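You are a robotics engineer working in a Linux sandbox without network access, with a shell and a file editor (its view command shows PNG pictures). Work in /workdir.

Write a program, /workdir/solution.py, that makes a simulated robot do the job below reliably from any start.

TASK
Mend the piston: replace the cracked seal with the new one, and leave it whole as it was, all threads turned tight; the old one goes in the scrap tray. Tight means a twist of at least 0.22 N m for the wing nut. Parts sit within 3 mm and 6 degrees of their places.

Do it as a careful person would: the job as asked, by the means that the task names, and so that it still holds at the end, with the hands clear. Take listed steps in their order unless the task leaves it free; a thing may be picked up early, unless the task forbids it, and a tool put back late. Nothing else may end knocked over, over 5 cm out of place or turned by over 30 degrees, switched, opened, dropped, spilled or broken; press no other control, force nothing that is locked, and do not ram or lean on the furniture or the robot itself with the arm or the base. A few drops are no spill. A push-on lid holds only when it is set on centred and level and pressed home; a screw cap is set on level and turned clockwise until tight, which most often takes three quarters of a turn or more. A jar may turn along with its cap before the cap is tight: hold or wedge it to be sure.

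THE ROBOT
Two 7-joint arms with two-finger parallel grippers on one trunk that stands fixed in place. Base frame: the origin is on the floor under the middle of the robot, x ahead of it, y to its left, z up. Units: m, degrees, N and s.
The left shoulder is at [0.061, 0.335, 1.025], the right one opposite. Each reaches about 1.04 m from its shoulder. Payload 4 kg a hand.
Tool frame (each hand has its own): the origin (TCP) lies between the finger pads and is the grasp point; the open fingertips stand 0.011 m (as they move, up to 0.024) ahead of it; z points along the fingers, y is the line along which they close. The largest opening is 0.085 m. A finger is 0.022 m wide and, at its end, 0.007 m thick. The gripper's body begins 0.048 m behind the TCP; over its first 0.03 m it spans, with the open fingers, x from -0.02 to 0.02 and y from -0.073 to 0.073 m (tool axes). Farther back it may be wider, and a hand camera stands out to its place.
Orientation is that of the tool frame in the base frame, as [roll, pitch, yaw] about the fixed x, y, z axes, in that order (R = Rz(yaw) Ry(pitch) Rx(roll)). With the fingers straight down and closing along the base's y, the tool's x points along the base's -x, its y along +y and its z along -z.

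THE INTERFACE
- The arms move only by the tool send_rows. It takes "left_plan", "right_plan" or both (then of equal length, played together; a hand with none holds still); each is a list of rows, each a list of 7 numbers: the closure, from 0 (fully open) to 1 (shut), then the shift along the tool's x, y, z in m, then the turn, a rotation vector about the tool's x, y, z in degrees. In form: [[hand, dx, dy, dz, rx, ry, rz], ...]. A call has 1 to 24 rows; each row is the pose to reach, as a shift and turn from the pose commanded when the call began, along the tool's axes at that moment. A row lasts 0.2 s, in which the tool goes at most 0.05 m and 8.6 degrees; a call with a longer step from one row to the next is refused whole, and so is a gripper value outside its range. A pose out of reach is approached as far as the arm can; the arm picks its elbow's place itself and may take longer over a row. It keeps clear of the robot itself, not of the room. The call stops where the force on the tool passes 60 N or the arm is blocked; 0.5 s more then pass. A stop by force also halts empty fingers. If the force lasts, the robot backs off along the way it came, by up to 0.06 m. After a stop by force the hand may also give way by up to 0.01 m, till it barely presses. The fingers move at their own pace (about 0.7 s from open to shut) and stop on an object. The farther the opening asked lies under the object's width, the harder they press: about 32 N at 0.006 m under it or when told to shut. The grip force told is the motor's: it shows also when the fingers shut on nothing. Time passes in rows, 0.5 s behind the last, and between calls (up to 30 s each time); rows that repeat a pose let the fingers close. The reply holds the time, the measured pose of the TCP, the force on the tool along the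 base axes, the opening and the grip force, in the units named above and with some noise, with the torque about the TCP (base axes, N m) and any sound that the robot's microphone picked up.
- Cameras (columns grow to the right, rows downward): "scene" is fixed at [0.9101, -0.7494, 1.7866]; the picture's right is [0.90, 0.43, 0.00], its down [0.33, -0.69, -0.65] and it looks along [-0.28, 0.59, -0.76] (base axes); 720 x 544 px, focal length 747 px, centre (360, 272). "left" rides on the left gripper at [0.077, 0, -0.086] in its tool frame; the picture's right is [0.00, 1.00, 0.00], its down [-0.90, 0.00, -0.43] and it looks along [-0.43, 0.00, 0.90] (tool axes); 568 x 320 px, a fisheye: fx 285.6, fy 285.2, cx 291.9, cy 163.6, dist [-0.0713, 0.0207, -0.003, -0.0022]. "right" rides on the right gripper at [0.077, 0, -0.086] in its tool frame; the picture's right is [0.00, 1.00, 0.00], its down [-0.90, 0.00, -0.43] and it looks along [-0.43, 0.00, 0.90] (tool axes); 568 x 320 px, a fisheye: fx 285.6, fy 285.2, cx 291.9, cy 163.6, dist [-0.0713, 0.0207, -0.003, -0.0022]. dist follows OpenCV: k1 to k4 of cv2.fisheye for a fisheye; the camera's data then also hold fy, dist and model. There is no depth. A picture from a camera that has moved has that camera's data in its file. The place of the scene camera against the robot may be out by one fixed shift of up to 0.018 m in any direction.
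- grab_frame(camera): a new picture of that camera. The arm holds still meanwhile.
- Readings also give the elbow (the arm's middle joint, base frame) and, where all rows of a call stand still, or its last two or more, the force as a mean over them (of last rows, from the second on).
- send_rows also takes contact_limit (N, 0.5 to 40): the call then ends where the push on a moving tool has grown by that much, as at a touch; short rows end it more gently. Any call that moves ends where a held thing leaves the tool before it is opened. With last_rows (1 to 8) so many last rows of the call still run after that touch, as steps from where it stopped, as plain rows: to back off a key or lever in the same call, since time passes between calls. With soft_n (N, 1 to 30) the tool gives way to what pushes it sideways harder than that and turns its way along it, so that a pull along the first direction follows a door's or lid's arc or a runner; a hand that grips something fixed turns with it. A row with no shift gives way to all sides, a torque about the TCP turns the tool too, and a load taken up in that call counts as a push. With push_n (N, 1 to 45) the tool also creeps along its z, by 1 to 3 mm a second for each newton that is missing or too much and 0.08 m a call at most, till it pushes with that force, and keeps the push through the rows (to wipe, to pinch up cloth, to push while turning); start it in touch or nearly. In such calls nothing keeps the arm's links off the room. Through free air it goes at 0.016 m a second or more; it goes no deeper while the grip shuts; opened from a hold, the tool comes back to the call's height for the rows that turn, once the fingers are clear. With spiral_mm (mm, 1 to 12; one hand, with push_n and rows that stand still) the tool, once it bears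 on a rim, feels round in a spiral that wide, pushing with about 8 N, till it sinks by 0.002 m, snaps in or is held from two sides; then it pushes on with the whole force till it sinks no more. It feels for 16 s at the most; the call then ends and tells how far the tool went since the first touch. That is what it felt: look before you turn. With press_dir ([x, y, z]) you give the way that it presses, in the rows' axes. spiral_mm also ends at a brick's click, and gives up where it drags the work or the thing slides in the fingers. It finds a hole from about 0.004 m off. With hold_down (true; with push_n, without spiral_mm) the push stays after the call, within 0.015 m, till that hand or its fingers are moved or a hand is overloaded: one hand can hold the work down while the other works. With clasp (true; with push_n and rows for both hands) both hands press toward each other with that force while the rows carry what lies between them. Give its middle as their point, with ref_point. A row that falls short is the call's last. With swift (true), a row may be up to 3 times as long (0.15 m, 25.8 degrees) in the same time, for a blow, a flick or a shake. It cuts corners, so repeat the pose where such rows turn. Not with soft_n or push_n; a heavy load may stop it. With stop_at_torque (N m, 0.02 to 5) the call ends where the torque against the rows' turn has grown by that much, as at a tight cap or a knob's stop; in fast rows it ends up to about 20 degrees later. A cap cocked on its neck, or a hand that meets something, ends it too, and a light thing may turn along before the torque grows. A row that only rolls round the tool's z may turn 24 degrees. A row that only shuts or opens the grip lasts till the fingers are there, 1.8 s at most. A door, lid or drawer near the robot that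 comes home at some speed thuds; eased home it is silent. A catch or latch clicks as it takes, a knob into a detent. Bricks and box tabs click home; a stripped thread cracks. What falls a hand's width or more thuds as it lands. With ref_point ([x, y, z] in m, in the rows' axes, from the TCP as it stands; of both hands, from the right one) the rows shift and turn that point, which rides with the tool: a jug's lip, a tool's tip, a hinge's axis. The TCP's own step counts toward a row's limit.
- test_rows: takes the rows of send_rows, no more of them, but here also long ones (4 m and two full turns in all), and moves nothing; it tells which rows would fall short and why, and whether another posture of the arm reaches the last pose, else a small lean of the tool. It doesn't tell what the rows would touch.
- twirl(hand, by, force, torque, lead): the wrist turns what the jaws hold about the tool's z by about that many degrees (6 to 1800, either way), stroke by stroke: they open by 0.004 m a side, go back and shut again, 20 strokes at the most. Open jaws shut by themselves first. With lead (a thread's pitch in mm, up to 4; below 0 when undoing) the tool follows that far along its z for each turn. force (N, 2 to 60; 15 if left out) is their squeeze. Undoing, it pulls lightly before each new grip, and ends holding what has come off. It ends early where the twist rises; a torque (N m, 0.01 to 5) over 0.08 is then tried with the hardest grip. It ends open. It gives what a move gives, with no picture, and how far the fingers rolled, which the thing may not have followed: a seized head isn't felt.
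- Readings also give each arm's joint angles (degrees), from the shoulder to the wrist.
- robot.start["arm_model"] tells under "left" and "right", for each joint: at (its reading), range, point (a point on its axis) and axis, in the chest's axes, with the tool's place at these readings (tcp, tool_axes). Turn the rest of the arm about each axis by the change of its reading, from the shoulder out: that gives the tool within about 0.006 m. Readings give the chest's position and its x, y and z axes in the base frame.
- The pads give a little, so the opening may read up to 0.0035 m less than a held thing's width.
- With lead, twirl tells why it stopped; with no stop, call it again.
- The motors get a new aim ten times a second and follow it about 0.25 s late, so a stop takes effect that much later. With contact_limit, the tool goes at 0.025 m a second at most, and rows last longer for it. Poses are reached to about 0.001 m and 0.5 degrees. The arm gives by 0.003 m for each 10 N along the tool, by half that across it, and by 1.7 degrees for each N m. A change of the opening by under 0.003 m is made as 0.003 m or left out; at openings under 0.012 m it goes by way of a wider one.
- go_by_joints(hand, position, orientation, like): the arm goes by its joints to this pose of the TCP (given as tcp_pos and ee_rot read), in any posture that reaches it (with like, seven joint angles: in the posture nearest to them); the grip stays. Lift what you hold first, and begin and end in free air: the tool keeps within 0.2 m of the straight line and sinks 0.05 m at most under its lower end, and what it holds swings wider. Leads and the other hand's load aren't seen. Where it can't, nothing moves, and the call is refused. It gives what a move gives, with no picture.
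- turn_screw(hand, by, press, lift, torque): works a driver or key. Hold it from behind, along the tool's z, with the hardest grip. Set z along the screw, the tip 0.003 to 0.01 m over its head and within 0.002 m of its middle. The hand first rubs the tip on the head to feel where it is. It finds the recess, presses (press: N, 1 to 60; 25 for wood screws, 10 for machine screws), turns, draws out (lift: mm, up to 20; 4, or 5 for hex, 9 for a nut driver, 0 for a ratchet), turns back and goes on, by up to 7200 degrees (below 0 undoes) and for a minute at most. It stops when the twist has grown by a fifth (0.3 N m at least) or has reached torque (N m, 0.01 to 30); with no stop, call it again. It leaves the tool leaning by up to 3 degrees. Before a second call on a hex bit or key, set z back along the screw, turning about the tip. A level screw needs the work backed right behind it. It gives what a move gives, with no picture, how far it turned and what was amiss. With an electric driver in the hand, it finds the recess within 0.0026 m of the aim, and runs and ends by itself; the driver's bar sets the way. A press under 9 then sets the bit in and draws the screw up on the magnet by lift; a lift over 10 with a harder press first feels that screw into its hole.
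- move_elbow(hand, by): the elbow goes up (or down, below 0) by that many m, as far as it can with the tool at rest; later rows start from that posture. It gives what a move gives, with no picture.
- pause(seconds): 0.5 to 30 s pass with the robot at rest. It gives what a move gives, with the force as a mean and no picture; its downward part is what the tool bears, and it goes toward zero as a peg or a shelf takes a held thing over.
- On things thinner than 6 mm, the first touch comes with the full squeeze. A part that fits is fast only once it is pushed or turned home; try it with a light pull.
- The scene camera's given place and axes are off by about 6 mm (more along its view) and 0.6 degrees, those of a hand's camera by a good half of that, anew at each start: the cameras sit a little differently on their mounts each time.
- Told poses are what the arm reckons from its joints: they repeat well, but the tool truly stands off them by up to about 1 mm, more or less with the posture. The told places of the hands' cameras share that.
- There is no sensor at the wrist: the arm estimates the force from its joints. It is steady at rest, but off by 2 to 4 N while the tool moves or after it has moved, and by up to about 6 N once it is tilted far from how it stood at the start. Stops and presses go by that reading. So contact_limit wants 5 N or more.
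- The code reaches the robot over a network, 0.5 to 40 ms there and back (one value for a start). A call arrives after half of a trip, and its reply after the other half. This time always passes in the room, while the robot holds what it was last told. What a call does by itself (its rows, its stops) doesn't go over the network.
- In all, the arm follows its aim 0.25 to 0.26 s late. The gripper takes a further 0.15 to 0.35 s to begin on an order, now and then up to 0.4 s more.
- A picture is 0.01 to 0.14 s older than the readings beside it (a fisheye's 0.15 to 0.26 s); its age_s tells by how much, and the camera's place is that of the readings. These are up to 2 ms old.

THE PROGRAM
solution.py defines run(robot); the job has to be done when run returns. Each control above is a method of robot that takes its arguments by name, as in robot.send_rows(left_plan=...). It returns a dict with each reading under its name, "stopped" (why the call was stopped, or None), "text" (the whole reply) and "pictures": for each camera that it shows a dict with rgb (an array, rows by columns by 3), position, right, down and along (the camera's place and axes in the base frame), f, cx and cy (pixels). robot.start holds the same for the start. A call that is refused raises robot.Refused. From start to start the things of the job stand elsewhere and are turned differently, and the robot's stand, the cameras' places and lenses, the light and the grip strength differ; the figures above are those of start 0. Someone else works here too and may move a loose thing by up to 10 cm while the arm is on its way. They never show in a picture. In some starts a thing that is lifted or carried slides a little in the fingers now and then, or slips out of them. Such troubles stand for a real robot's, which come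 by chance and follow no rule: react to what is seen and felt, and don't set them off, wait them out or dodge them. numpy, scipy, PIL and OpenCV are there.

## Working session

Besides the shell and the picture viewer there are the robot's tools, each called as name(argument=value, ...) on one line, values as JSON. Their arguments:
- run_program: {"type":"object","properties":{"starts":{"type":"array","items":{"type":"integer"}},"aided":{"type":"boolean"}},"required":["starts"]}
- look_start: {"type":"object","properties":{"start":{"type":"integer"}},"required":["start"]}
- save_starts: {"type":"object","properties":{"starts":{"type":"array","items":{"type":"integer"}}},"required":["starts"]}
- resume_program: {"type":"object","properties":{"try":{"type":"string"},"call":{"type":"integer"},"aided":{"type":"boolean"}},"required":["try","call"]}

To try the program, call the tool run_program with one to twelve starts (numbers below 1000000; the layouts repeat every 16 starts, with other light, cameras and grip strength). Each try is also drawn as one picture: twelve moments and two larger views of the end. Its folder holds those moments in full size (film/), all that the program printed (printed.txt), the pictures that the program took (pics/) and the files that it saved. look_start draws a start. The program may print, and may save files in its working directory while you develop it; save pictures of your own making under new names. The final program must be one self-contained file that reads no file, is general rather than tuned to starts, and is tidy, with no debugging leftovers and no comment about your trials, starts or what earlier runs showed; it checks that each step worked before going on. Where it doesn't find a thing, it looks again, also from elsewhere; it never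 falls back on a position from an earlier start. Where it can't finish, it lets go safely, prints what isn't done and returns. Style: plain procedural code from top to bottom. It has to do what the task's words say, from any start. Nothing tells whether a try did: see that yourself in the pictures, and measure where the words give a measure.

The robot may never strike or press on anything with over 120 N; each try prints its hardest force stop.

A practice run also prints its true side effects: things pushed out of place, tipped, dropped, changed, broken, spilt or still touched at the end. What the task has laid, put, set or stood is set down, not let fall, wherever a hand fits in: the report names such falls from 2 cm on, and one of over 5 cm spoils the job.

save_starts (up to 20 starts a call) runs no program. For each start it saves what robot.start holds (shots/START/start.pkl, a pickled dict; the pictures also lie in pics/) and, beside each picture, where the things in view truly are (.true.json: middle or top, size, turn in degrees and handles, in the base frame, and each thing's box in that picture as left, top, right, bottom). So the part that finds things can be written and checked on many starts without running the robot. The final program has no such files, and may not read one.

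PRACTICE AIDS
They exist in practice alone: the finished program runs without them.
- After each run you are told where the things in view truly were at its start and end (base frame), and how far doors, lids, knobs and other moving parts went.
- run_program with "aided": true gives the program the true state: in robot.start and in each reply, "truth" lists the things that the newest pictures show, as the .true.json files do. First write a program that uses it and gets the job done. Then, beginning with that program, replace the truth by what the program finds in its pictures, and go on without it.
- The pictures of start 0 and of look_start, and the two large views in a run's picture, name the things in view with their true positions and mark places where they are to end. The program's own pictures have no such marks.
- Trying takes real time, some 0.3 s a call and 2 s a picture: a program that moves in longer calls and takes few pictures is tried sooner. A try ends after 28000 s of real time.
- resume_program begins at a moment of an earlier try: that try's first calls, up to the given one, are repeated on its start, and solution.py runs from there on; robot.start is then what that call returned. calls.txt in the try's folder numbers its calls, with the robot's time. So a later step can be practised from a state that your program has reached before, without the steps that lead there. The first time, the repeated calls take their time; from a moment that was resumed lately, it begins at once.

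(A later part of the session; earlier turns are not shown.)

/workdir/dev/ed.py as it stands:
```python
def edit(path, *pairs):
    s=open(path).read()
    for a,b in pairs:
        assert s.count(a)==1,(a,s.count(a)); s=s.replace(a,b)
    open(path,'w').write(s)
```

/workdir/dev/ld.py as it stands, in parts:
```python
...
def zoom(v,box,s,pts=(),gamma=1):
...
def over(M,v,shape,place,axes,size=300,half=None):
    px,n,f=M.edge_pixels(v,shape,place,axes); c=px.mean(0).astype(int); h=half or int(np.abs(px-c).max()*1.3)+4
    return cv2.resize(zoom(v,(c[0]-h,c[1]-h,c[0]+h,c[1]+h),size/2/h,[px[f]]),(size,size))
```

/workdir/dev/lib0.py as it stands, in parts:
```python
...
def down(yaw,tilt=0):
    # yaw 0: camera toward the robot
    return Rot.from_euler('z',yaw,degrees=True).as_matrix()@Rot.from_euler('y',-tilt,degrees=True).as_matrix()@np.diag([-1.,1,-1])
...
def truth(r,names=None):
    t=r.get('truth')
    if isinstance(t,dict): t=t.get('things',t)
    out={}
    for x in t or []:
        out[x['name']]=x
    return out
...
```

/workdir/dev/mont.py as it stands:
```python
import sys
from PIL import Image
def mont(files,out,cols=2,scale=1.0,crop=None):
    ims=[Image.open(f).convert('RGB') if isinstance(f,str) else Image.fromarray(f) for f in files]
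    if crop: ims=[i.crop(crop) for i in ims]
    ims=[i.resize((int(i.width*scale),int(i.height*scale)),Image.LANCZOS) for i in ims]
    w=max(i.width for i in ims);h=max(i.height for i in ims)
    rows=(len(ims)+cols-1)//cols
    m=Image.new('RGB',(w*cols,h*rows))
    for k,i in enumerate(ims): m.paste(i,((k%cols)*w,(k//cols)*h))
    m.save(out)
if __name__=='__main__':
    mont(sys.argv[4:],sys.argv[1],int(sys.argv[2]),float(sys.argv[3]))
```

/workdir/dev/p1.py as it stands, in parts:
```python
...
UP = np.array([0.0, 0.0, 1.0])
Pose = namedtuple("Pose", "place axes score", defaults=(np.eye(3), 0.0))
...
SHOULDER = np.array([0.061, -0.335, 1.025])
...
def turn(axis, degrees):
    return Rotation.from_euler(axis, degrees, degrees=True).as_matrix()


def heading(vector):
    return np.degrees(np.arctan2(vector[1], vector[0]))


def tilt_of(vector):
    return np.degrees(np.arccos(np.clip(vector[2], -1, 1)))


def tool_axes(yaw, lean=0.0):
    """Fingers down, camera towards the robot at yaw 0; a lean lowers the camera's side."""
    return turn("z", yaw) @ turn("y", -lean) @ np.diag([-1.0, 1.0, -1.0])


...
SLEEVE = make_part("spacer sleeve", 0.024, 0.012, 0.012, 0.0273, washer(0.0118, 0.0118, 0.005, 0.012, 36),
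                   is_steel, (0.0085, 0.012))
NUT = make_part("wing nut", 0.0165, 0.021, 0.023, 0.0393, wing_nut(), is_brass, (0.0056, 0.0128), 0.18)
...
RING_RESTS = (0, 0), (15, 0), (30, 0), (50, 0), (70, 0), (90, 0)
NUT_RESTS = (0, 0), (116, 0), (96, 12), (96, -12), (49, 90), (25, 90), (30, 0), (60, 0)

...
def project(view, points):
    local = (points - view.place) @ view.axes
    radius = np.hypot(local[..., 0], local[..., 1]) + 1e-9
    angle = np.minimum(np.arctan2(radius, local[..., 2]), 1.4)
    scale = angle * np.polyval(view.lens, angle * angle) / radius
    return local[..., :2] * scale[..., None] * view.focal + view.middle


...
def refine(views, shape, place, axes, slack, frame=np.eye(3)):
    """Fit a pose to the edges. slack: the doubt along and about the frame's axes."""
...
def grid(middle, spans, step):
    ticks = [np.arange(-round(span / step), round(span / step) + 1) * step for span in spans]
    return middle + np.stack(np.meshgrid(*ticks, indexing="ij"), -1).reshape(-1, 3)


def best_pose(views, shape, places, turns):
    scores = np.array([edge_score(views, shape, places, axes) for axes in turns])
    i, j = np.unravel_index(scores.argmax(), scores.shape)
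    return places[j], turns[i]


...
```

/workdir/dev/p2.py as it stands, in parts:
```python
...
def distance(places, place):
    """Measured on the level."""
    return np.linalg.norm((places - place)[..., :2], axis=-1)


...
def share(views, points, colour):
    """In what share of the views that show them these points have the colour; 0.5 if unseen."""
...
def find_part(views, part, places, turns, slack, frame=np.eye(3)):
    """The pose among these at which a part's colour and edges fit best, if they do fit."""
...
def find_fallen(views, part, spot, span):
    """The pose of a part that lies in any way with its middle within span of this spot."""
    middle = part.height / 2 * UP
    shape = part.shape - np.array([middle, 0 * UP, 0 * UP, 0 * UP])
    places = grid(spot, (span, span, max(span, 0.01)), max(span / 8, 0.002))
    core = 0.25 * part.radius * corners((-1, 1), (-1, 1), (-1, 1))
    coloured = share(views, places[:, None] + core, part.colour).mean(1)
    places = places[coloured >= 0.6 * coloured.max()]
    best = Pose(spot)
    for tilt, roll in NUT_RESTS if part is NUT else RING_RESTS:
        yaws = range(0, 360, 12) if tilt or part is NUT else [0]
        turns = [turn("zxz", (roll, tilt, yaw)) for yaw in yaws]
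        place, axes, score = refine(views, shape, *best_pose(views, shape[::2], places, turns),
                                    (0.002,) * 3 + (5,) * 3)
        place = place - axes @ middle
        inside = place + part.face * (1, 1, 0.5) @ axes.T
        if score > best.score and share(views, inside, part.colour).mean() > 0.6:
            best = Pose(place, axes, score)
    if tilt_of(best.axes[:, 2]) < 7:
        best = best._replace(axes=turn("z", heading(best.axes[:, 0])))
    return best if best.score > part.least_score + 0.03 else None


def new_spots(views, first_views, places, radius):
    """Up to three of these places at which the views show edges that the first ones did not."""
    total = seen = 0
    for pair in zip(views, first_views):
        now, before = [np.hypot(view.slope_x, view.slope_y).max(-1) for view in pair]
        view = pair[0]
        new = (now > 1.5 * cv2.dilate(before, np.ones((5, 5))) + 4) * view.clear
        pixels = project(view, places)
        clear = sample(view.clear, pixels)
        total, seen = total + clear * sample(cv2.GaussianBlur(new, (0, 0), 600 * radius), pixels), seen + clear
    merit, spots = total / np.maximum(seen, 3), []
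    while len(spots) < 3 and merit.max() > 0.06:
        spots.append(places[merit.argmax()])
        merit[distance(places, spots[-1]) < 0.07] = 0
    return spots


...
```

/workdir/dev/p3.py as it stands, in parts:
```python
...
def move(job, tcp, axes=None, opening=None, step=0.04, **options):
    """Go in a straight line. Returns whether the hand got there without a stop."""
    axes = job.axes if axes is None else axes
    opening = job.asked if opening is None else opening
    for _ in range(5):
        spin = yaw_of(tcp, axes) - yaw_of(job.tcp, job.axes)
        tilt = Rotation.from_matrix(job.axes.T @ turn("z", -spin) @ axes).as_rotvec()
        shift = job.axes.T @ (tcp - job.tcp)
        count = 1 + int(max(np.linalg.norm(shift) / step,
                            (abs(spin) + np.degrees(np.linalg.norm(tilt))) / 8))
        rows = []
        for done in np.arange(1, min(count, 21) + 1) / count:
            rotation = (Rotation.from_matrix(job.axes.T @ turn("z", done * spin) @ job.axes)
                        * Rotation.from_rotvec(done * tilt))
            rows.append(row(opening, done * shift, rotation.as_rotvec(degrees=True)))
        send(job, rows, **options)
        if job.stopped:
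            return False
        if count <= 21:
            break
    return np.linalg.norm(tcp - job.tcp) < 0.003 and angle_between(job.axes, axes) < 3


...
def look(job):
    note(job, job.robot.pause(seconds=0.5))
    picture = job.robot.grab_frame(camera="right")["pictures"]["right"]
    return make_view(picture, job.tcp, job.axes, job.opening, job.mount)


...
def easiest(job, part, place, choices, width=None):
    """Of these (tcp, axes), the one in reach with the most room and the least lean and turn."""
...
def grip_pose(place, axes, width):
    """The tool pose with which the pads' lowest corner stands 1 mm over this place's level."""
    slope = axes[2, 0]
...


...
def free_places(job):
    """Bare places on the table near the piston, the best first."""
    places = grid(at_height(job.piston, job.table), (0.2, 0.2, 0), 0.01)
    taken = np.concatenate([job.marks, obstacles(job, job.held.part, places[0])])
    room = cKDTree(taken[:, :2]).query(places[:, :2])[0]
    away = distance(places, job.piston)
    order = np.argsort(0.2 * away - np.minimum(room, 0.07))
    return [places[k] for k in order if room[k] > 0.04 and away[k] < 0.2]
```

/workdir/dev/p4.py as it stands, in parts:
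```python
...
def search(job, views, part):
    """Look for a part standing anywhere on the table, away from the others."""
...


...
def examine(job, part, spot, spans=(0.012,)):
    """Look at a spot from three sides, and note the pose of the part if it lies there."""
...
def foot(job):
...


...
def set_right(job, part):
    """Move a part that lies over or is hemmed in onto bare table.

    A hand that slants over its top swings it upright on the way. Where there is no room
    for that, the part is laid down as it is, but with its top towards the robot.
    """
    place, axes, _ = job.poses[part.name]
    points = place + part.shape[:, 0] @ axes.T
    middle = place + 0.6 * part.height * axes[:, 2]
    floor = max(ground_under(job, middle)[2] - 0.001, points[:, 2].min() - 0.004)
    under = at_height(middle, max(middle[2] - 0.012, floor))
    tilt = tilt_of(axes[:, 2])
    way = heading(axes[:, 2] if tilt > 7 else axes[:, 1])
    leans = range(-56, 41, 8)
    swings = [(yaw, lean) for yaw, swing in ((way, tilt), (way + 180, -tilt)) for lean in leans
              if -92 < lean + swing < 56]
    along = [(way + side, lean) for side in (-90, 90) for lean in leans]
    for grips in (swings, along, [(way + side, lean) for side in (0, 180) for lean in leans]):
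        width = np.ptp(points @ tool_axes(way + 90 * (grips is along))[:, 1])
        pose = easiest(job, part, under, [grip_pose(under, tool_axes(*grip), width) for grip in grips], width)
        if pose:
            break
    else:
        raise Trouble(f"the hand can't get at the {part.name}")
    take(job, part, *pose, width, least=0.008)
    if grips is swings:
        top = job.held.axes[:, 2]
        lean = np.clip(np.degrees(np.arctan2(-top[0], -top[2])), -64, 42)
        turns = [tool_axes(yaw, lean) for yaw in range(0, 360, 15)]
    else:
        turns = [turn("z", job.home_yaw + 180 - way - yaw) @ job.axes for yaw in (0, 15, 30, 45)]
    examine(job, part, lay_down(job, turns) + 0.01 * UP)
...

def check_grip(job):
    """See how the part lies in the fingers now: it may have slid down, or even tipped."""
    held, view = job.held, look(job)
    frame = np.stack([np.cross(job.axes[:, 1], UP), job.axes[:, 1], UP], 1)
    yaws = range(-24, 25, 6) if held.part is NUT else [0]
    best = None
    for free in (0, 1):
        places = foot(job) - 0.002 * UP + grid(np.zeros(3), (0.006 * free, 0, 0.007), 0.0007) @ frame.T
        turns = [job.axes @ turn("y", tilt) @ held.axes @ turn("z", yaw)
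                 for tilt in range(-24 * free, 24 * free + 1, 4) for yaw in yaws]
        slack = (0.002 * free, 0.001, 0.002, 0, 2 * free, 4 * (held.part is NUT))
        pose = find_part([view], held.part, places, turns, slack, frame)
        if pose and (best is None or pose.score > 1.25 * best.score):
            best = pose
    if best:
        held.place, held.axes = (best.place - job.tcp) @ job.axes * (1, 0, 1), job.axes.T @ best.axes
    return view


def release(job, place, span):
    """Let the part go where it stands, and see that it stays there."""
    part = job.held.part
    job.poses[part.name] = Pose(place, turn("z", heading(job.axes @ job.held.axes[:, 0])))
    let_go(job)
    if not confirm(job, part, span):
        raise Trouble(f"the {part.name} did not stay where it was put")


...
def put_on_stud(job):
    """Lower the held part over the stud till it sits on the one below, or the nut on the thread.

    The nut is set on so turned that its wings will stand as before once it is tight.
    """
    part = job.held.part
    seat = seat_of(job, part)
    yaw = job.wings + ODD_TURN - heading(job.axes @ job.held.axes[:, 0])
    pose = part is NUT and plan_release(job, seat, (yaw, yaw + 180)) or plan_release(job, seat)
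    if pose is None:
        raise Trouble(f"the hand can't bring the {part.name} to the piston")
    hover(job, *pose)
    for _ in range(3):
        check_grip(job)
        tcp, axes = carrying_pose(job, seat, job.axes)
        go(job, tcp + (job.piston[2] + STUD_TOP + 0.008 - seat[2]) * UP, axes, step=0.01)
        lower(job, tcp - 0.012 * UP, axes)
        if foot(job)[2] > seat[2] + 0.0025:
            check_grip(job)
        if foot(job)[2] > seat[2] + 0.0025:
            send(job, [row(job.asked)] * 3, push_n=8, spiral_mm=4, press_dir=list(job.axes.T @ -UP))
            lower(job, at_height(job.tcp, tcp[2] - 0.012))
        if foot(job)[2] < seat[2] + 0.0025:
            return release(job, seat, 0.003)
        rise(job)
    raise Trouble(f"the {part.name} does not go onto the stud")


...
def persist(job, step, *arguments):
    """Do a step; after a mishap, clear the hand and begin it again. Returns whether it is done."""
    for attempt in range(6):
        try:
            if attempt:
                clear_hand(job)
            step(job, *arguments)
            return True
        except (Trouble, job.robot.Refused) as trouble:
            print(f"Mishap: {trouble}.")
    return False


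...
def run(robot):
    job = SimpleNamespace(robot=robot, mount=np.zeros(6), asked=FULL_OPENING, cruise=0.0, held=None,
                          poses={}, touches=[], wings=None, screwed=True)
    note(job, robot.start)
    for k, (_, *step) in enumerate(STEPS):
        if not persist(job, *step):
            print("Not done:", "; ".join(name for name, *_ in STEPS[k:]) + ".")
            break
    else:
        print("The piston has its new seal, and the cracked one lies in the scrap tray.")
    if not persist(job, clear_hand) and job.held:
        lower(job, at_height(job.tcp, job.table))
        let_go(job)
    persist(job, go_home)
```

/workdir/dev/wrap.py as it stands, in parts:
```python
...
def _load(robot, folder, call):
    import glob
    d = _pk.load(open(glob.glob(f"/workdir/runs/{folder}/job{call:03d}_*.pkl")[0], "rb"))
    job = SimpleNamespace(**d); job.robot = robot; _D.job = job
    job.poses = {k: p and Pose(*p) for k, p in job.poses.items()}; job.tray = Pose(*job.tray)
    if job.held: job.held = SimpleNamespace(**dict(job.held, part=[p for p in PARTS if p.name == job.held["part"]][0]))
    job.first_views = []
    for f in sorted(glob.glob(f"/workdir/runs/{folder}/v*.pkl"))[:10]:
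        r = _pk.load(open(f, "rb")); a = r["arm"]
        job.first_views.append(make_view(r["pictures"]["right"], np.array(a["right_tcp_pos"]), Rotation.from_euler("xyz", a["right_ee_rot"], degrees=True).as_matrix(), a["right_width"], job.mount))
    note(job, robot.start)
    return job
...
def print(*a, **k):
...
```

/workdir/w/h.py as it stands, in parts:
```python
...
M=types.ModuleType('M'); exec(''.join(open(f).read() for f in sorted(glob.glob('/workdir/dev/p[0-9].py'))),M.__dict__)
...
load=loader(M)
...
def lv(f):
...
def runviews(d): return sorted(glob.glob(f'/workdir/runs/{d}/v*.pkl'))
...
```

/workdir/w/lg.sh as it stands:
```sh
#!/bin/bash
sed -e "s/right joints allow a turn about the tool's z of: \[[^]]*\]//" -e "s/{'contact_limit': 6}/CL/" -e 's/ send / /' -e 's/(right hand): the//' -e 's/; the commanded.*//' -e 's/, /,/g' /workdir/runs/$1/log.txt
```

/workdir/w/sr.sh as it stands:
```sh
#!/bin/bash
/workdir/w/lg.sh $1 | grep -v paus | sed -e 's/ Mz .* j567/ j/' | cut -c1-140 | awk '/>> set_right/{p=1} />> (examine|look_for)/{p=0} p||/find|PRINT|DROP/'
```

```bash
cd /workdir; w/lg.sh 024_start50 | grep -v paus | sed -e 's/ Mz .* j567/ j/' | cut -c1-150 | awk '$1>=144 && $1<=166'; cd w; cat > a5.py <<'EOF'
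from h import *
def show(d,ns,name,half=60):
    ims=[]
    for n in ns:
        v=lv(f'/workdir/runs/{d}/v{n:03d}.pkl'); t=v.truth.get(name)
        c=M.project(v,np.array(t['centre'])).astype(int) if t else np.array([284,160])
        ims.append(cv2.resize(zoom(v,(c[0]-half,c[1]-half,c[0]+half,c[1]+half),2),(300,300)))
    return ims
def vs(d,a,b): return [int(f[-7:-4]) for f in runviews(d) if a<int(f[-7:-4])<=b]
if __name__=='__main__':
    ims=show('024_start50',vs('024_start50',197,212),'spacer sleeve')+show('024_start51',vs('024_start51',112,126),'wing nut')+show('024_start53',vs('024_start53',376,390),'backing plate',90)
    mont(ims,'o.png',3)
EOF
python3 a5.py
```

```text
144  256.6    find spacer sleeve [703.3,-196.4,719.6] err [0.3,-0.4,-0.4] tilt 0 yaw 6 true (14.0,180) score 0.6 20.8s
145  278.6  [700.4,-193.7,909.3] [-179.8,0.0,-48.4] w 0.0745 F [0.4,0.4,1.0] j [1.9,80.8,-61.2]
146  281.3  [703.1,-196.5,909.5] [-180.0,0.3,39.1] w 0.0385 F [0.5,0.1,1.5] j [16.3,83.2,20.5]
147  282.6  [703.9,-196.0,802.1] [-180.0,-0.2,38.9] w 0.0385 F [0.8,0.6,0.8] j [17.0,68.5,18.9]
149  283.6    find spacer sleeve [703.5,-195.8,719.6] err [0.5,0.2,-0.4] tilt 0 yaw 0 true (14.0,180) score 0.36 0.1s
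150  284.4  [704.0,-196.1,800.1] [-180.0,-0.2,38.9] w 0.0385 F [-0.1,1.7,0.5] j [17.0,68.3,18.9]
151  287.7 CL [702.5,-196.0,744.7] [-180.0,-0.1,38.9] w 0.0385 F [-1.4,1.2,1.1] j [19.1,62.6,17.6]
152  288.9  [702.9,-195.8,746.0] [-179.6,0.2,39.4] w 0.0241 F [-0.5,2.0,1.9] j [19.0,63.7,18.4]
153  290.2  [702.6,-196.2,757.8] [-179.6,0.1,39.4] w 0.0241 F [-0.1,1.4,-0.8] j [18.8,64.7,18.5]
154  292.3  [702.2,-194.6,909.4] [-179.9,0.5,39.4] w 0.0241 F [0.3,0.9,-0.7] j [16.4,83.6,20.7]
155  293.4  [742.3,-231.0,909.4] [-179.7,0.1,39.4] w 0.0241 F [-0.6,1.8,-0.2] j [16.5,92.0,27.1]
157  294.4    find spacer sleeve [742.4,-230.0,884.6] err [0.4,1.0,0.6] tilt 0 yaw 0 true (15.0,180) score 0.32 0.0s
157  294.4    find spacer sleeve [743.2,-229.7,890.1] err [3.4,3.2,5.3] tilt 29 yaw -4 true (15.0,180) score 0.4 0.2s
157  294.4 >> set_down
158  296.8  [734.8,-236.0,766.3] [-179.9,-27.6,39.3] w 0.0241 F [-0.6,0.2,-1.0] j [15.3,23.8,30.3]
159  298.6 CL [735.5,-236.1,748.4] [-179.8,-27.4,39.3] w 0.0241 F [-1.5,-0.4,2.0] j [15.6,22.4,30.5] stopped in row 6  force on the tool changed by as
159  298.6 PRINT Mishap: there is no level ground for the spacer sleeve here.
159  298.6 >> lay_down
160  300.9  [735.1,-237.6,909.7] [-179.5,-27.7,39.1] w 0.0241 F [0.3,0.4,-1.1] j [11.3,40.9,30.3]
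161  303.6  [753.5,-13.8,909.0] [-179.8,-27.4,-35.6] w 0.0241 F [0.5,0.6,0.0] j [-1.0,78.5,-66.3]
162  305.2  [753.4,-12.9,776.2] [-179.8,-27.3,-35.5] w 0.0241 F [1.7,1.7,0.6] j [-1.0,62.7,-70.7]
163  307.8 CL [754.8,-13.9,747.6] [-179.8,-27.3,-35.5] w 0.0234 F [0.7,0.6,-2.8] j [-1.1,60.6,-71.6] stopped in row 10  force on the tool changed by a
164  309.1  [753.9,-13.8,747.7] [-179.8,-27.3,-35.5] w 0.0357 F [1.4,-0.3,-1.3] j [-1.1,60.4,-71.6]
165  310.2  [753.5,-14.3,802.7] [-179.9,-27.2,-35.5] w 0.0357 F [-1.9,1.6,-0.2] j [-0.7,65.0,-69.8]
166  312.0  [754.1,-14.2,909.7] [-179.8,-27.3,-35.5] w 0.0357 F [0.0,-0.4,-0.3] j [-0.3,78.7,-66.3]
166  312.0 >> pick_up spacer sleeve
166  312.0 >> look_for spacer sleeve
```

View /workdir/w/o.png

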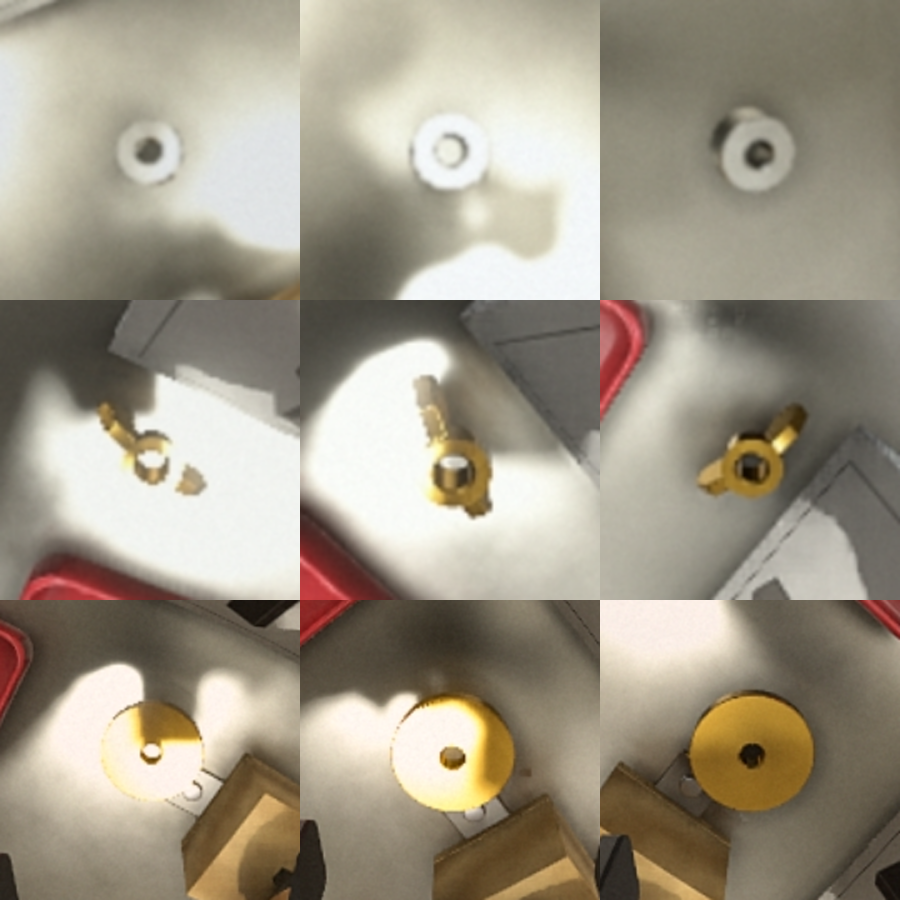

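```bash
cd /workdir/w; cat > a6.py <<'EOF'
from h import *
import re
# all held-part views with truth
rows=[]
for d in sorted(os.listdir('/workdir/runs')):
    if d<'015': continue
    for f in runviews(d):
        r=pickle.load(open(f,'rb')); a=r['arm']
        if a['right_finger_force']<10 or a['right_width']<0.01 or a['right_tcp_pos'][2]<0.9: continue
        for t in r.get('truth',[]):
            if t['name'] in [p.name for p in M.PARTS] and np.linalg.norm(np.array(t['centre'])-a['right_tcp_pos'])<0.04:
                rows.append((f,t['name'],t['tilt'],a['right_tcp_pos'][2]-t['centre'][2],a['right_ee_rot'][1]))
pickle.dump(rows,open('held.pkl','wb'))
print(len(rows))
for n in [p.name for p in M.PARTS]:
    R=[r for r in rows if r[1]==n]; print(n,len(R),'tilts',sorted(min(r[2],180-r[2]) for r in R)[-8:],'dz',np.percentile([r[3]*1000 for r in R],[0,10,50,90,100]))
for r in rows:
    if 2<r[2]<178: print(r)
EOF
python3 a6.py; python3 - <<'EOF'
import sys; sys.path.insert(0,'/workdir/w')
from h import *
v=lv('/workdir/runs/024_start50/v157.pkl')
mont([over(M,v,M.SLEEVE.shape,np.array([.7424,-.23,.8846]),np.eye(3),400,45),cv2.resize(zoom(v,(184,60,384,260),2),(400,400))],'/workdir/w/o.png',2)
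EOF
```

```text
177
new seal 22 tilts [0, 0, 0, 0, 0, 0, 0, 1] dz [10.8  11.93 13.2  15.44 16.3 ]
cracked seal 22 tilts [1, 1, 1, 1, 1, 1, 1, 1] dz [ 9.8  10.82 11.6  13.51 13.8 ]
backing plate 43 tilts [0, 0, 0, 0, 0, 1, 1, 4] dz [17.2  17.9  19.   19.96 21.5 ]
spacer sleeve 44 tilts [0, 0, 0, 0, 0, 0, 0, 2] dz [18.3  19.02 19.95 22.3  24.5 ]
wing nut 46 tilts [1, 1, 1, 1, 1, 1, 1, 2] dz [15.6 16.1 17.4 19.  20.2]
('/workdir/runs/024_start53/v433.pkl', 'backing plate', 4, 0.017199999999999993, -0.2)
```

View /workdir/w/o.png

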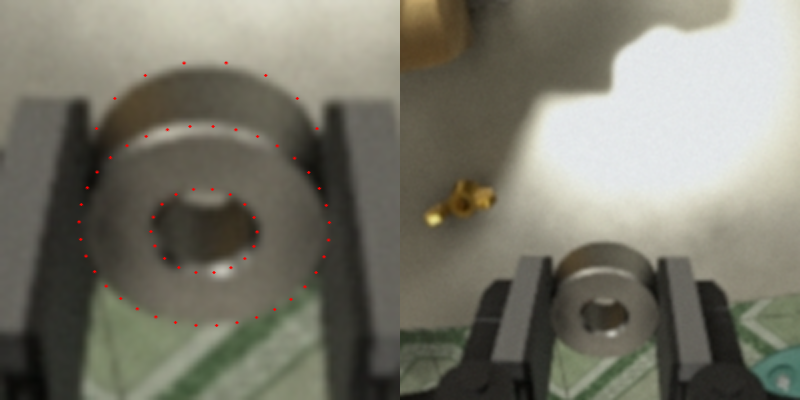

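```bash
cd /workdir/w; cat > a7.py <<'EOF'
from h import *
rows=pickle.load(open('held.pkl','rb'))
out=[]
for f,name,tilt,dz,pitch in rows:
    v=lv(f); part=[p for p in M.PARTS if p.name==name][0]; t=v.truth[name]
    c=np.array(t['centre']); foot=c-part.height/2*M.UP
    frame=np.stack([np.cross(v.tool[:,1],M.UP),v.tool[:,1],M.UP],1)
    # nominal lateral: from the grip rule
    nominal=M.grip_pose(np.zeros(3),v.tool,part.width)[0]+(0.002*M.UP if part is M.NUT else 0)
    guess=v.tcp-nominal
    lat=(foot-guess)@frame
    res=[]
    yaws=range(-24,25,6) if part is M.NUT else [0]
    base=M.turn('z',t['yaw'])
    for free in (0,1):
        places=guess-0.002*M.UP+M.grid(np.zeros(3),(0.006*free,0,0.007),0.0007)@frame.T
        p=M.find_part([v],part,places,[base@M.turn('z',y) for y in yaws],(0.002*free,0.001,0.002,0,0,4*(part is M.NUT)),frame)
        res.append((p.score,*((p.place-foot)@frame*1000)) if p else (0,np.nan,np.nan,np.nan))
    out.append((f[14:],name,lat*1000,*res))
pickle.dump(out,open('held2.pkl','wb'))
for n in [p.name for p in M.PARTS]:
    R=[o for o in out if o[1]==n]; lat=np.array([o[2] for o in R]); a=np.array([o[3] for o in R]); b=np.array([o[4] for o in R])
    print(n,'true x',np.percentile(lat[:,0],[0,50,100]).round(1),'z',np.percentile(lat[:,2],[0,50,100]).round(1),'| none',(a[:,0]==0).sum(),(b[:,0]==0).sum(),'score',np.percentile(a[a[:,0]>0,0],[0,50]).round(2),'zerr',np.nanpercentile(a[:,3],[0,50,100]).round(1),'ratio max',np.max(b[a[:,0]>0,0]/a[a[:,0]>0,0]).round(2),'free xerr',np.nanpercentile(b[:,1],[0,50,100]).round(1))
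for o in out:
    if o[3][0]==0 or abs(o[3][3])>2.6: print(o[0],o[1],o[2].round(1),np.round(o[3],2),np.round(o[4],2))
EOF
python3 a7.py
```

```text
new seal true x [-1.   0.7  1.8] z [-2.3 -0.4  1.7] | none 0 0 score [0.35 0.43] zerr [-0.4  1.   3.5] ratio max 1.19 free xerr [-2.  -0.2  1.8]
cracked seal true x [-0.6  0.3  1.8] z [-2.   0.2  2. ] | none 0 0 score [0.41 0.48] zerr [-0.4  0.5  1.6] ratio max 1.15 free xerr [-0.9  0.1  2.1]
backing plate true x [-2.2 -0.6  1.1] z [-3.2 -0.7  1.1] | none 0 0 score [0.37 0.5 ] zerr [-1.9 -0.2  1.9] ratio max 1.24 free xerr [-0.7  0.4  3. ]
spacer sleeve true x [-3.3 -0.5  1.7] z [-3.7 -0.3  1.4] | none 0 0 score [0.31 0.47] zerr [-3.2  0.6  3.2] ratio max 1.4 free xerr [-1.1  1.1  2.3]
wing nut true x [-1.8  0.   1.4] z [-3.7 -0.6  1. ] | none 1 1 score [0.28 0.42] zerr [-1.2  0.7  2.4] ratio max 1.1 free xerr [-3.2 -1.4  1.6]
015_start27/v177.pkl spacer sleeve [-3.3 -0.6  1.2] [ 0.39  3.27  0.4  -3.25] [ 0.4   1.19  0.48 -0.58]
016_start36/v141.pkl new seal [ 1.1  0.9 -0.1] [ 0.48 -1.07 -0.47  3.46] [ 0.49  0.24 -0.93  1.61]
016_start37/v202.pkl spacer sleeve [ 1.7  0.2 -2.7] [ 0.47 -1.7  -0.65  2.97] [ 0.51  0.27 -0.48 -2.28]
016_start44/v113.pkl spacer sleeve [ 1.6  0.3 -0.8] [ 0.58 -1.57 -0.38  3.16] [ 0.59  1.34 -0.23 -0.37]
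019_start42/v065.pkl wing nut [0.3 0.4 0.3] [ 0. nan nan nan] [ 0. nan nan nan]
024_start52/v368.pkl spacer sleeve [ 0.7 -0.8 -1.3] [ 0.33 -0.66  0.78  3.01] [ 0.37  1.41  0.87 -0.71]
```

```bash
cd /workdir; w/lg.sh 024_start51 | grep -v paus | sed -e 's/ Mz .* j567/ j/' | cut -c1-190 | awk '$1>=140 && $1<=147'; w/lg.sh 024_start53 | grep -v paus | sed -e 's/ Mz .* j567/ j/' | cut -c1-150 | awk '$1>=634 && $1<=647'
```

```text
140  255.7  [677.3,-67.2,920.6] [179.9,5.4,-20.5] w 0.0544 F [-2.0,-0.2,-0.7] j [5.1,97.9,-44.1]
141  258.1  [676.9,-63.6,912.7] [-179.9,8.1,-87.5] w 0.0544 F [-1.0,0.2,0.9] j [-4.1,79.1,-107.6]
142  258.8  [677.9,-63.0,904.4] [179.9,7.7,-87.9] w 0.0544 F [-0.6,-0.3,-0.4] j [-3.9,78.7,-108.0]
143  262.1 CL [677.2,-63.6,849.8] [179.9,7.7,-87.9] w 0.0544 F [-0.4,1.0,0.6] j [-4.2,71.2,-107.0]
144  264.4  [676.1,-57.4,855.5] [-179.7,8.5,-87.7] w 0.0 F [-1.5,0.2,1.5] j [-4.6,70.8,-107.0] stopped in row 1  held thing left the tool
144  264.4 PRINT Mishap: the fingers did not get hold of the wing nut.
145  265.2  [675.9,-57.8,893.6] [-179.6,8.5,-87.7] w 0.0 F [-1.6,0.6,-0.6] j [-4.8,75.7,-107.5] stopped in row 3  held thing left the tool
145  265.2 PRINT Mishap: the hand did not get to its place (stopped in row 3  held thing left the tool
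146  265.9  [675.7,-58.2,911.9] [-179.7,8.5,-87.7] w 0.0 F [-0.6,0.2,-0.4] j [-4.9,78.5,-107.8]
146  265.9 >> pick_up wing nut
146  265.9 >> look_for wing nut
147  279.8 go_b {'hand': 'right'} [529.9,-279.8,1060.4] [179.8,-0.1,179.8] w 0.0 F [-1.6,0.6,0.1] j [24.6,86.4,153.4]
634  929.9    find wing nut [575.9,46.0,734.1] err [0.1,0.8,0.5] tilt 98 yaw -45 true (135.0,96) score 0.37 21.7s
634  929.9 >> set_right wing nut
635  953.1  [571.7,37.2,910.4] [-179.8,-0.2,-176.4] w 0.0745 F [0.8,2.8,-0.5] j [34.3,82.1,130.8]
636  957.5  [566.3,35.6,910.3] [-179.7,-8.1,46.3] w 0.0543 F [-0.2,4.8,-1.0] j [10.7,61.4,4.2]
637  959.0  [566.6,35.3,801.6] [179.8,-7.8,46.4] w 0.0543 F [0.0,1.8,-1.1] j [12.7,47.7,2.7]
638  962.3 CL [566.3,35.9,746.9] [179.8,-7.9,46.4] w 0.0543 F [0.7,3.6,-2.7] j [13.6,41.5,2.0]
639  964.2  [566.9,35.7,747.8] [180.0,-8.0,46.4] w 0.0412 F [0.9,4.0,0.2] j [13.5,41.4,2.2]
640  965.5  [566.5,36.0,758.8] [179.9,-8.0,46.5] w 0.0412 F [-1.1,3.5,0.7] j [13.3,42.5,2.2]
641  967.6  [565.3,35.2,911.2] [179.9,-7.9,46.5] w 0.0412 F [1.9,2.3,1.4] j [10.6,61.6,4.3]
641  967.6 >> lay_down
642  969.8  [630.2,-180.1,910.1] [-179.9,-8.1,-5.9] w 0.0412 F [-2.1,4.2,-0.6] j [3.3,56.9,-23.6]
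643  971.3  [630.2,-179.8,774.0] [180.0,-8.0,-5.7] w 0.0412 F [-0.6,2.0,-1.4] j [5.0,39.2,-25.6]
644  973.8 CL [629.2,-180.1,743.9] [180.0,-8.0,-5.7] w 0.0412 F [0.9,1.5,-0.6] j [5.0,35.7,-25.8] stopped in row 10  force on the tool changed by as m
645  974.9  [629.7,-179.9,743.9] [180.0,-8.0,-5.7] w 0.0528 F [1.0,2.0,0.3] j [5.0,35.8,-25.8]
646  976.1  [629.6,-180.1,799.0] [180.0,-8.0,-5.7] w 0.0528 F [2.1,2.9,-0.7] j [4.7,42.2,-25.2]
646  976.1 >> examine wing nut
647  977.9  [630.8,-179.3,911.2] [180.0,-8.0,-5.7] w 0.0528 F [-0.2,2.3,-1.6] j [4.0,57.4,-24.0]
```

```bash
cd /workdir/dev; python3 - <<'EOF'
from ed import edit
s=open('p4.py').read()
a=s.index('def check_grip'); b=s.index('def release')
s=s[:a]+'''def check_grip(job):
    """See how the part lies in the fingers now: it may have slid down."""
    held, view = job.held, look(job)
    frame = np.stack([np.cross(job.axes[:, 1], UP), job.axes[:, 1], UP], 1)
    places = grid(foot(job) - 0.002 * UP, (0, 0, 0.007), 0.0007)
    turns = [job.axes @ held.axes @ turn("z", yaw) for yaw in (range(-24, 25, 6) if held.part is NUT else [0])]
    pose = find_part([view], held.part, places, turns, (0, 0.001, 0.002, 0, 0, 4 * (held.part is NUT)), frame)
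    if pose:
        held.place, held.axes = (pose.place - job.tcp) @ job.axes * (1, 0, 1), job.axes.T @ pose.axes
    return view


'''+s[b:]
s=s.replace('seat[2] + 0.0025','seat[2] + 0.004')
open('p4.py','w').write(s)
s=open('p2.py').read()
a=s.index('    best = Pose(spot)\n'); b=s.index('def new_spots')
s=s[:a]+'''    poses = []
    for tilt, roll in NUT_RESTS if part is NUT else RING_RESTS:
        turns = [turn("zxz", (roll, tilt, yaw)) for yaw in range(0, 360, 12 if tilt or part is NUT else 360)]
        place, axes, score = refine(views, shape, *best_pose(views, shape[::2], places, turns),
                                    (0.002, 0.002, 0.002, 5 * (tilt > 0), 5 * (tilt > 0), 5))
        place = place - axes @ middle
        coloured = share(views, place + part.face * (1, 1, 0.5) @ axes.T, part.colour).mean()
        if coloured > 0.35 and score > part.least_score + 4 * span and not 0.1 < tilt_of(axes[:, 2]) < 10:
            poses.append(Pose(place, axes, score if tilt else 1.15 * score))
    return max(poses, key=lambda pose: pose.score, default=None)


'''+s[b:]
open('p2.py','w').write(s)
edit('p2.py',('''    """The pose of a part that lies in any way with its middle within span of this spot."""
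''','''    """The pose of a part that lies in any way with its middle within span of this spot.

    The wider the search, the better the fit has to be; in doubt, the part stands upright.
    """
'''))
edit('p1.py',('(49, 90), (25, 90), (30, 0), (60, 0)','(180, 0), (49, 90), (25, 90), (30, 0), (60, 0)'))
edit('p3.py',
('''        if job.stopped:
            break
''','''        if job.stopped and "left the tool" not in job.stopped:
            break
'''),
('''    order = np.argsort(0.2 * away - np.minimum(room, 0.07))
''','''    stretch = np.maximum(distance(places, SHOULDER) - 0.68, 0)
    order = np.argsort(0.2 * (away + stretch) - np.minimum(room, 0.07))
'''))
edit('p4.py',
('''    place, axes, _ = job.poses[part.name]
    points = place + part.shape[:, 0] @ axes.T
    middle = place + 0.6''','''    place, axes, _ = job.poses[part.name]
    points = place + part.shape[:, 0] @ axes.T
    middle = place + 0.6'''),
('''    way = heading(axes[:, 2] if tilt > 7 else axes[:, 1])
''','''    way = heading(axes[:, 2] if 10 < tilt < 150 else axes[:, 1])
'''),
('''              if -92 < lean + swing < 56]
    along = [(way + side, lean) for side in (-90, 90) for lean in leans]
    for grips in (swings, along, [(way + side, lean) for side in (0, 180) for lean in leans]):
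        width = np.ptp(points @ tool_axes(way + 90 * (grips is along))[:, 1])
        pose = easiest(job, part, under, [grip_pose(under, tool_axes(*grip), width) for grip in grips], width)
        if pose:
            break
    else:
        raise''','''              if -92 < lean + swing < 56 or tilt > 150]
    others = [[(way + side + half, lean) for half in (0, 180) for lean in leans] for side in (90, 0, 30, -30, 60, -60)]
    for grips in [swings] + others:
        width = np.ptp(points @ tool_axes(*grips[0])[:, 1]) if grips else 0
        pose = easiest(job, part, under, [grip_pose(under, tool_axes(*grip), width) for grip in grips], width)
        if pose:
            break
    else:
        job.poses[part.name] = None
        raise'''),
('''    views = []
    for side in (-75, 0, 75):
        turns = [lean @ tool_axes(inward + side + yaw) for lean in leans for yaw in (0, -25, 25)]
''','''    views = []
    for side in np.array([-75, 0, 75]) + 35 * ((job.mishaps + 1) % 3 - 1):
        turns = [lean @ tool_axes(inward + side + yaw) for lean in leans for yaw in (0, -25, 25)]
'''),
('''            print(f"Mishap: {trouble}.")
''','''            print(f"Mishap: {trouble}.")
            job.mishaps += 1
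'''),
('wings=None, screwed=True)','wings=None, screwed=True, mishaps=0)'))
edit('wrap.py',('job = SimpleNamespace(**d); job.robot','job = SimpleNamespace(**dict(dict(mishaps=0), **d)); job.robot'))
EOF
./mk.sh t3.py; cd ../w; cat > a8.py <<'EOF'
# replay all examine() searches of the given runs offline
from h import *
import re,sys
def cases(d):
    L=open(f'/workdir/runs/{d}/log.txt').read().split('\n'); spot=None
    for i,l in enumerate(L):
        m=re.search(r'spots (\[.*\])',l)
        if m: spots=eval(m.group(1))
        m=re.match(r'\s*(\d+).*>> examine (.*)',l)
        if m:
            for l2 in L[i+1:]:
                if ' find ' in l2: break
            else: continue
            a,b=int(m.group(1)),int(l2.split()[0])
            fs=[f for f in runviews(d) if a<int(f[-7:-4])<=b]
            if fs: yield m.group(2).strip(),fs,l2
for d in sys.argv[1:]:
    for name,fs,l2 in cases(d):
        V=[lv(f) for f in fs]; part=[p for p in M.PARTS if p.name==name][0]
        # the spot: where the tool axes meet
        A=sum(np.eye(3)-np.outer(v.tool[:,2],v.tool[:,2]) for v in V); T={}
        for v in V: T.update(v.truth)
        t=T.get(name); xy=V[0].tcp+V[0].tool[:,2]*(V[0].tcp[2]-0.732)/-V[0].tool[2,2]
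        pist=np.array(T['piston body']['centre']) if 'piston body' in T else np.zeros(3)
        top=np.linalg.norm((V[0].tcp-pist)[:2])<0.006
        if top: spot=np.array([*pist[:2],0.802+part.seat+0.008*(part is M.NUT)+part.height/2]); spans=(0.004,0.024)
        else: spot=xy; spans=(0.012,)
        t0=time.time()
        for span in spans:
            p=M.find_fallen(V,part,spot,span)
            if p: break
        print(d[-7:],fs[-1][-7:-4],name,'TOP' if top else '',len(V),t and (t['centre'],t['tilt']),'->',p and (((p.place+part.height/2*p.axes[:,2]-t['centre'])*1000).round(1) if t else p.place,round(M.tilt_of(p.axes[:,2])),round(float(p.score),2)),'%.0fs'%(time.time()-t0),flush=True)
EOF
(timeout 560 python3 a8.py 024_start50 024_start51 024_start52 > o1.txt 2>&1 &  timeout 560 python3 a8.py 024_start53 023_start42 017_start37 > o2.txt 2>&1; wait); cat o1.txt o2.txt | cut -c1-150
```

```text
1313 ../solution.py
start50 144 spacer sleeve  3 ([0.703, -0.196, 0.726], 180) -> (array([ 0.6,  0.1, -0.4]), 0, 0.67) 19s
start50 212 spacer sleeve  3 ([0.761, -0.02, 0.726], 180) -> (array([-0.2,  0.9, -0.3]), 0, 0.61) 18s
start51 126 wing nut  3 ([0.546, 0.15, 0.732], 180) -> (array([ 0.2, -0.2,  2.5]), 178, 0.29) 5s
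start51 139 wing nut TOP 3 ([0.546, 0.15, 0.732], 180) -> None 7s
start51 191 wing nut  3 ([0.546, 0.15, 0.732], 180) -> (array([ 0.2, -0.3,  2.4]), 178, 0.31) 6s
start51 204 wing nut TOP 3 ([0.546, 0.15, 0.732], 180) -> None 7s
start51 256 wing nut  3 ([0.546, 0.15, 0.732], 180) -> (array([ 0.4, -0.3,  2.6]), 179, 0.3) 4s
start51 269 wing nut TOP 3 ([0.546, 0.15, 0.732], 180) -> None 6s
start51 314 wing nut  3 ([0.546, 0.15, 0.732], 180) -> (array([ 0.4, -0.5,  1.5]), 178, 0.29) 6s
start51 327 wing nut TOP 3 ([0.546, 0.15, 0.732], 180) -> None 7s
start52 146 spacer sleeve  3 ([0.6, -0.077, 0.726], 180) -> (array([ 1.1, -0.8,  2.5]), 0, 0.58) 15s
start52 243 cracked seal TOP 3 ([0.676, -0.075, 0.811], 0) -> (array([0.5, 0.2, 1.9]), 0, 0.57) 3s
start52 317 new seal  3 ([0.57, -0.016, 0.729], 0) -> (array([ 0.8, -0.4,  1.8]), 0, 0.78) 20s
start53 125 wing nut  3 ([0.737, -0.183, 0.732], 0) -> (array([-0.5, -0.4, -0.7]), 0, 0.5) 8s
start53 221 backing plate TOP 3 ([0.713, -0.111, 0.825], 0) -> (array([-0.6,  0.5, -0.7]), 0, 0.57) 4s
start53 295 cracked seal TOP 3 ([0.712, -0.11, 0.811], 0) -> (array([-0. , -0.2, -0.2]), 0, 0.48) 4s
start53 390 backing plate  3 ([0.659, -0.049, 0.726], 4) -> (array([0.3, 0. , 0.3]), 0, 0.63) 13s
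start53 405 backing plate TOP 3 ([0.659, -0.049, 0.726], 4) -> None 6s
start53 420 backing plate  3 ([0.659, -0.049, 0.726], 4) -> (array([-0.1,  0.2,  0.1]), 0, 0.6) 11s
start53 494 spacer sleeve TOP 3 ([0.712, -0.11, 0.835], 0) -> (array([-0.1, -0.1,  0.4]), 0, 0.5) 1s
start53 531 wing nut  3 ([0.577, -0.211, 0.732], 0) -> None 35s
start53 578 wing nut  3 ([0.577, -0.211, 0.732], 0) -> (array([-0.2, -0.2, -1.1]), 0, 0.56) 5s
start53 634 wing nut  3 ([0.568, 0.037, 0.732], 96) -> (array([0.1, 0.8, 0.6]), 98, 0.38) 20s
start53 662 wing nut  3 ([0.633, -0.18, 0.728], 96) -> (array([-0.1, -0.2, -0.3]), 96, 0.41) 13s
start53 691 wing nut  3 ([0.635, -0.189, 0.732], 0) -> (array([-0.2,  0.3, -1. ]), 0, 0.59) 6s
start42 052 wing nut  3 ([0.65, -0.146, 0.728], 96) -> (array([0.2, 1.5, 1.3]), 99, 0.3) 18s
start42 082 wing nut  3 ([0.594, -0.137, 0.728], 96) -> (array([0.5, 0.4, 1.4]), 98, 0.38) 12s
start42 111 wing nut  3 ([0.599, -0.15, 0.732], 0) -> (array([0.9, 0.7, 0.8]), 0, 0.55) 14s
start37 220 backing plate  3 ([0.522, -0.139, 0.725], 0) -> (array([-0.3,  1.2,  0.3]), 0, 0.69) 18s
```

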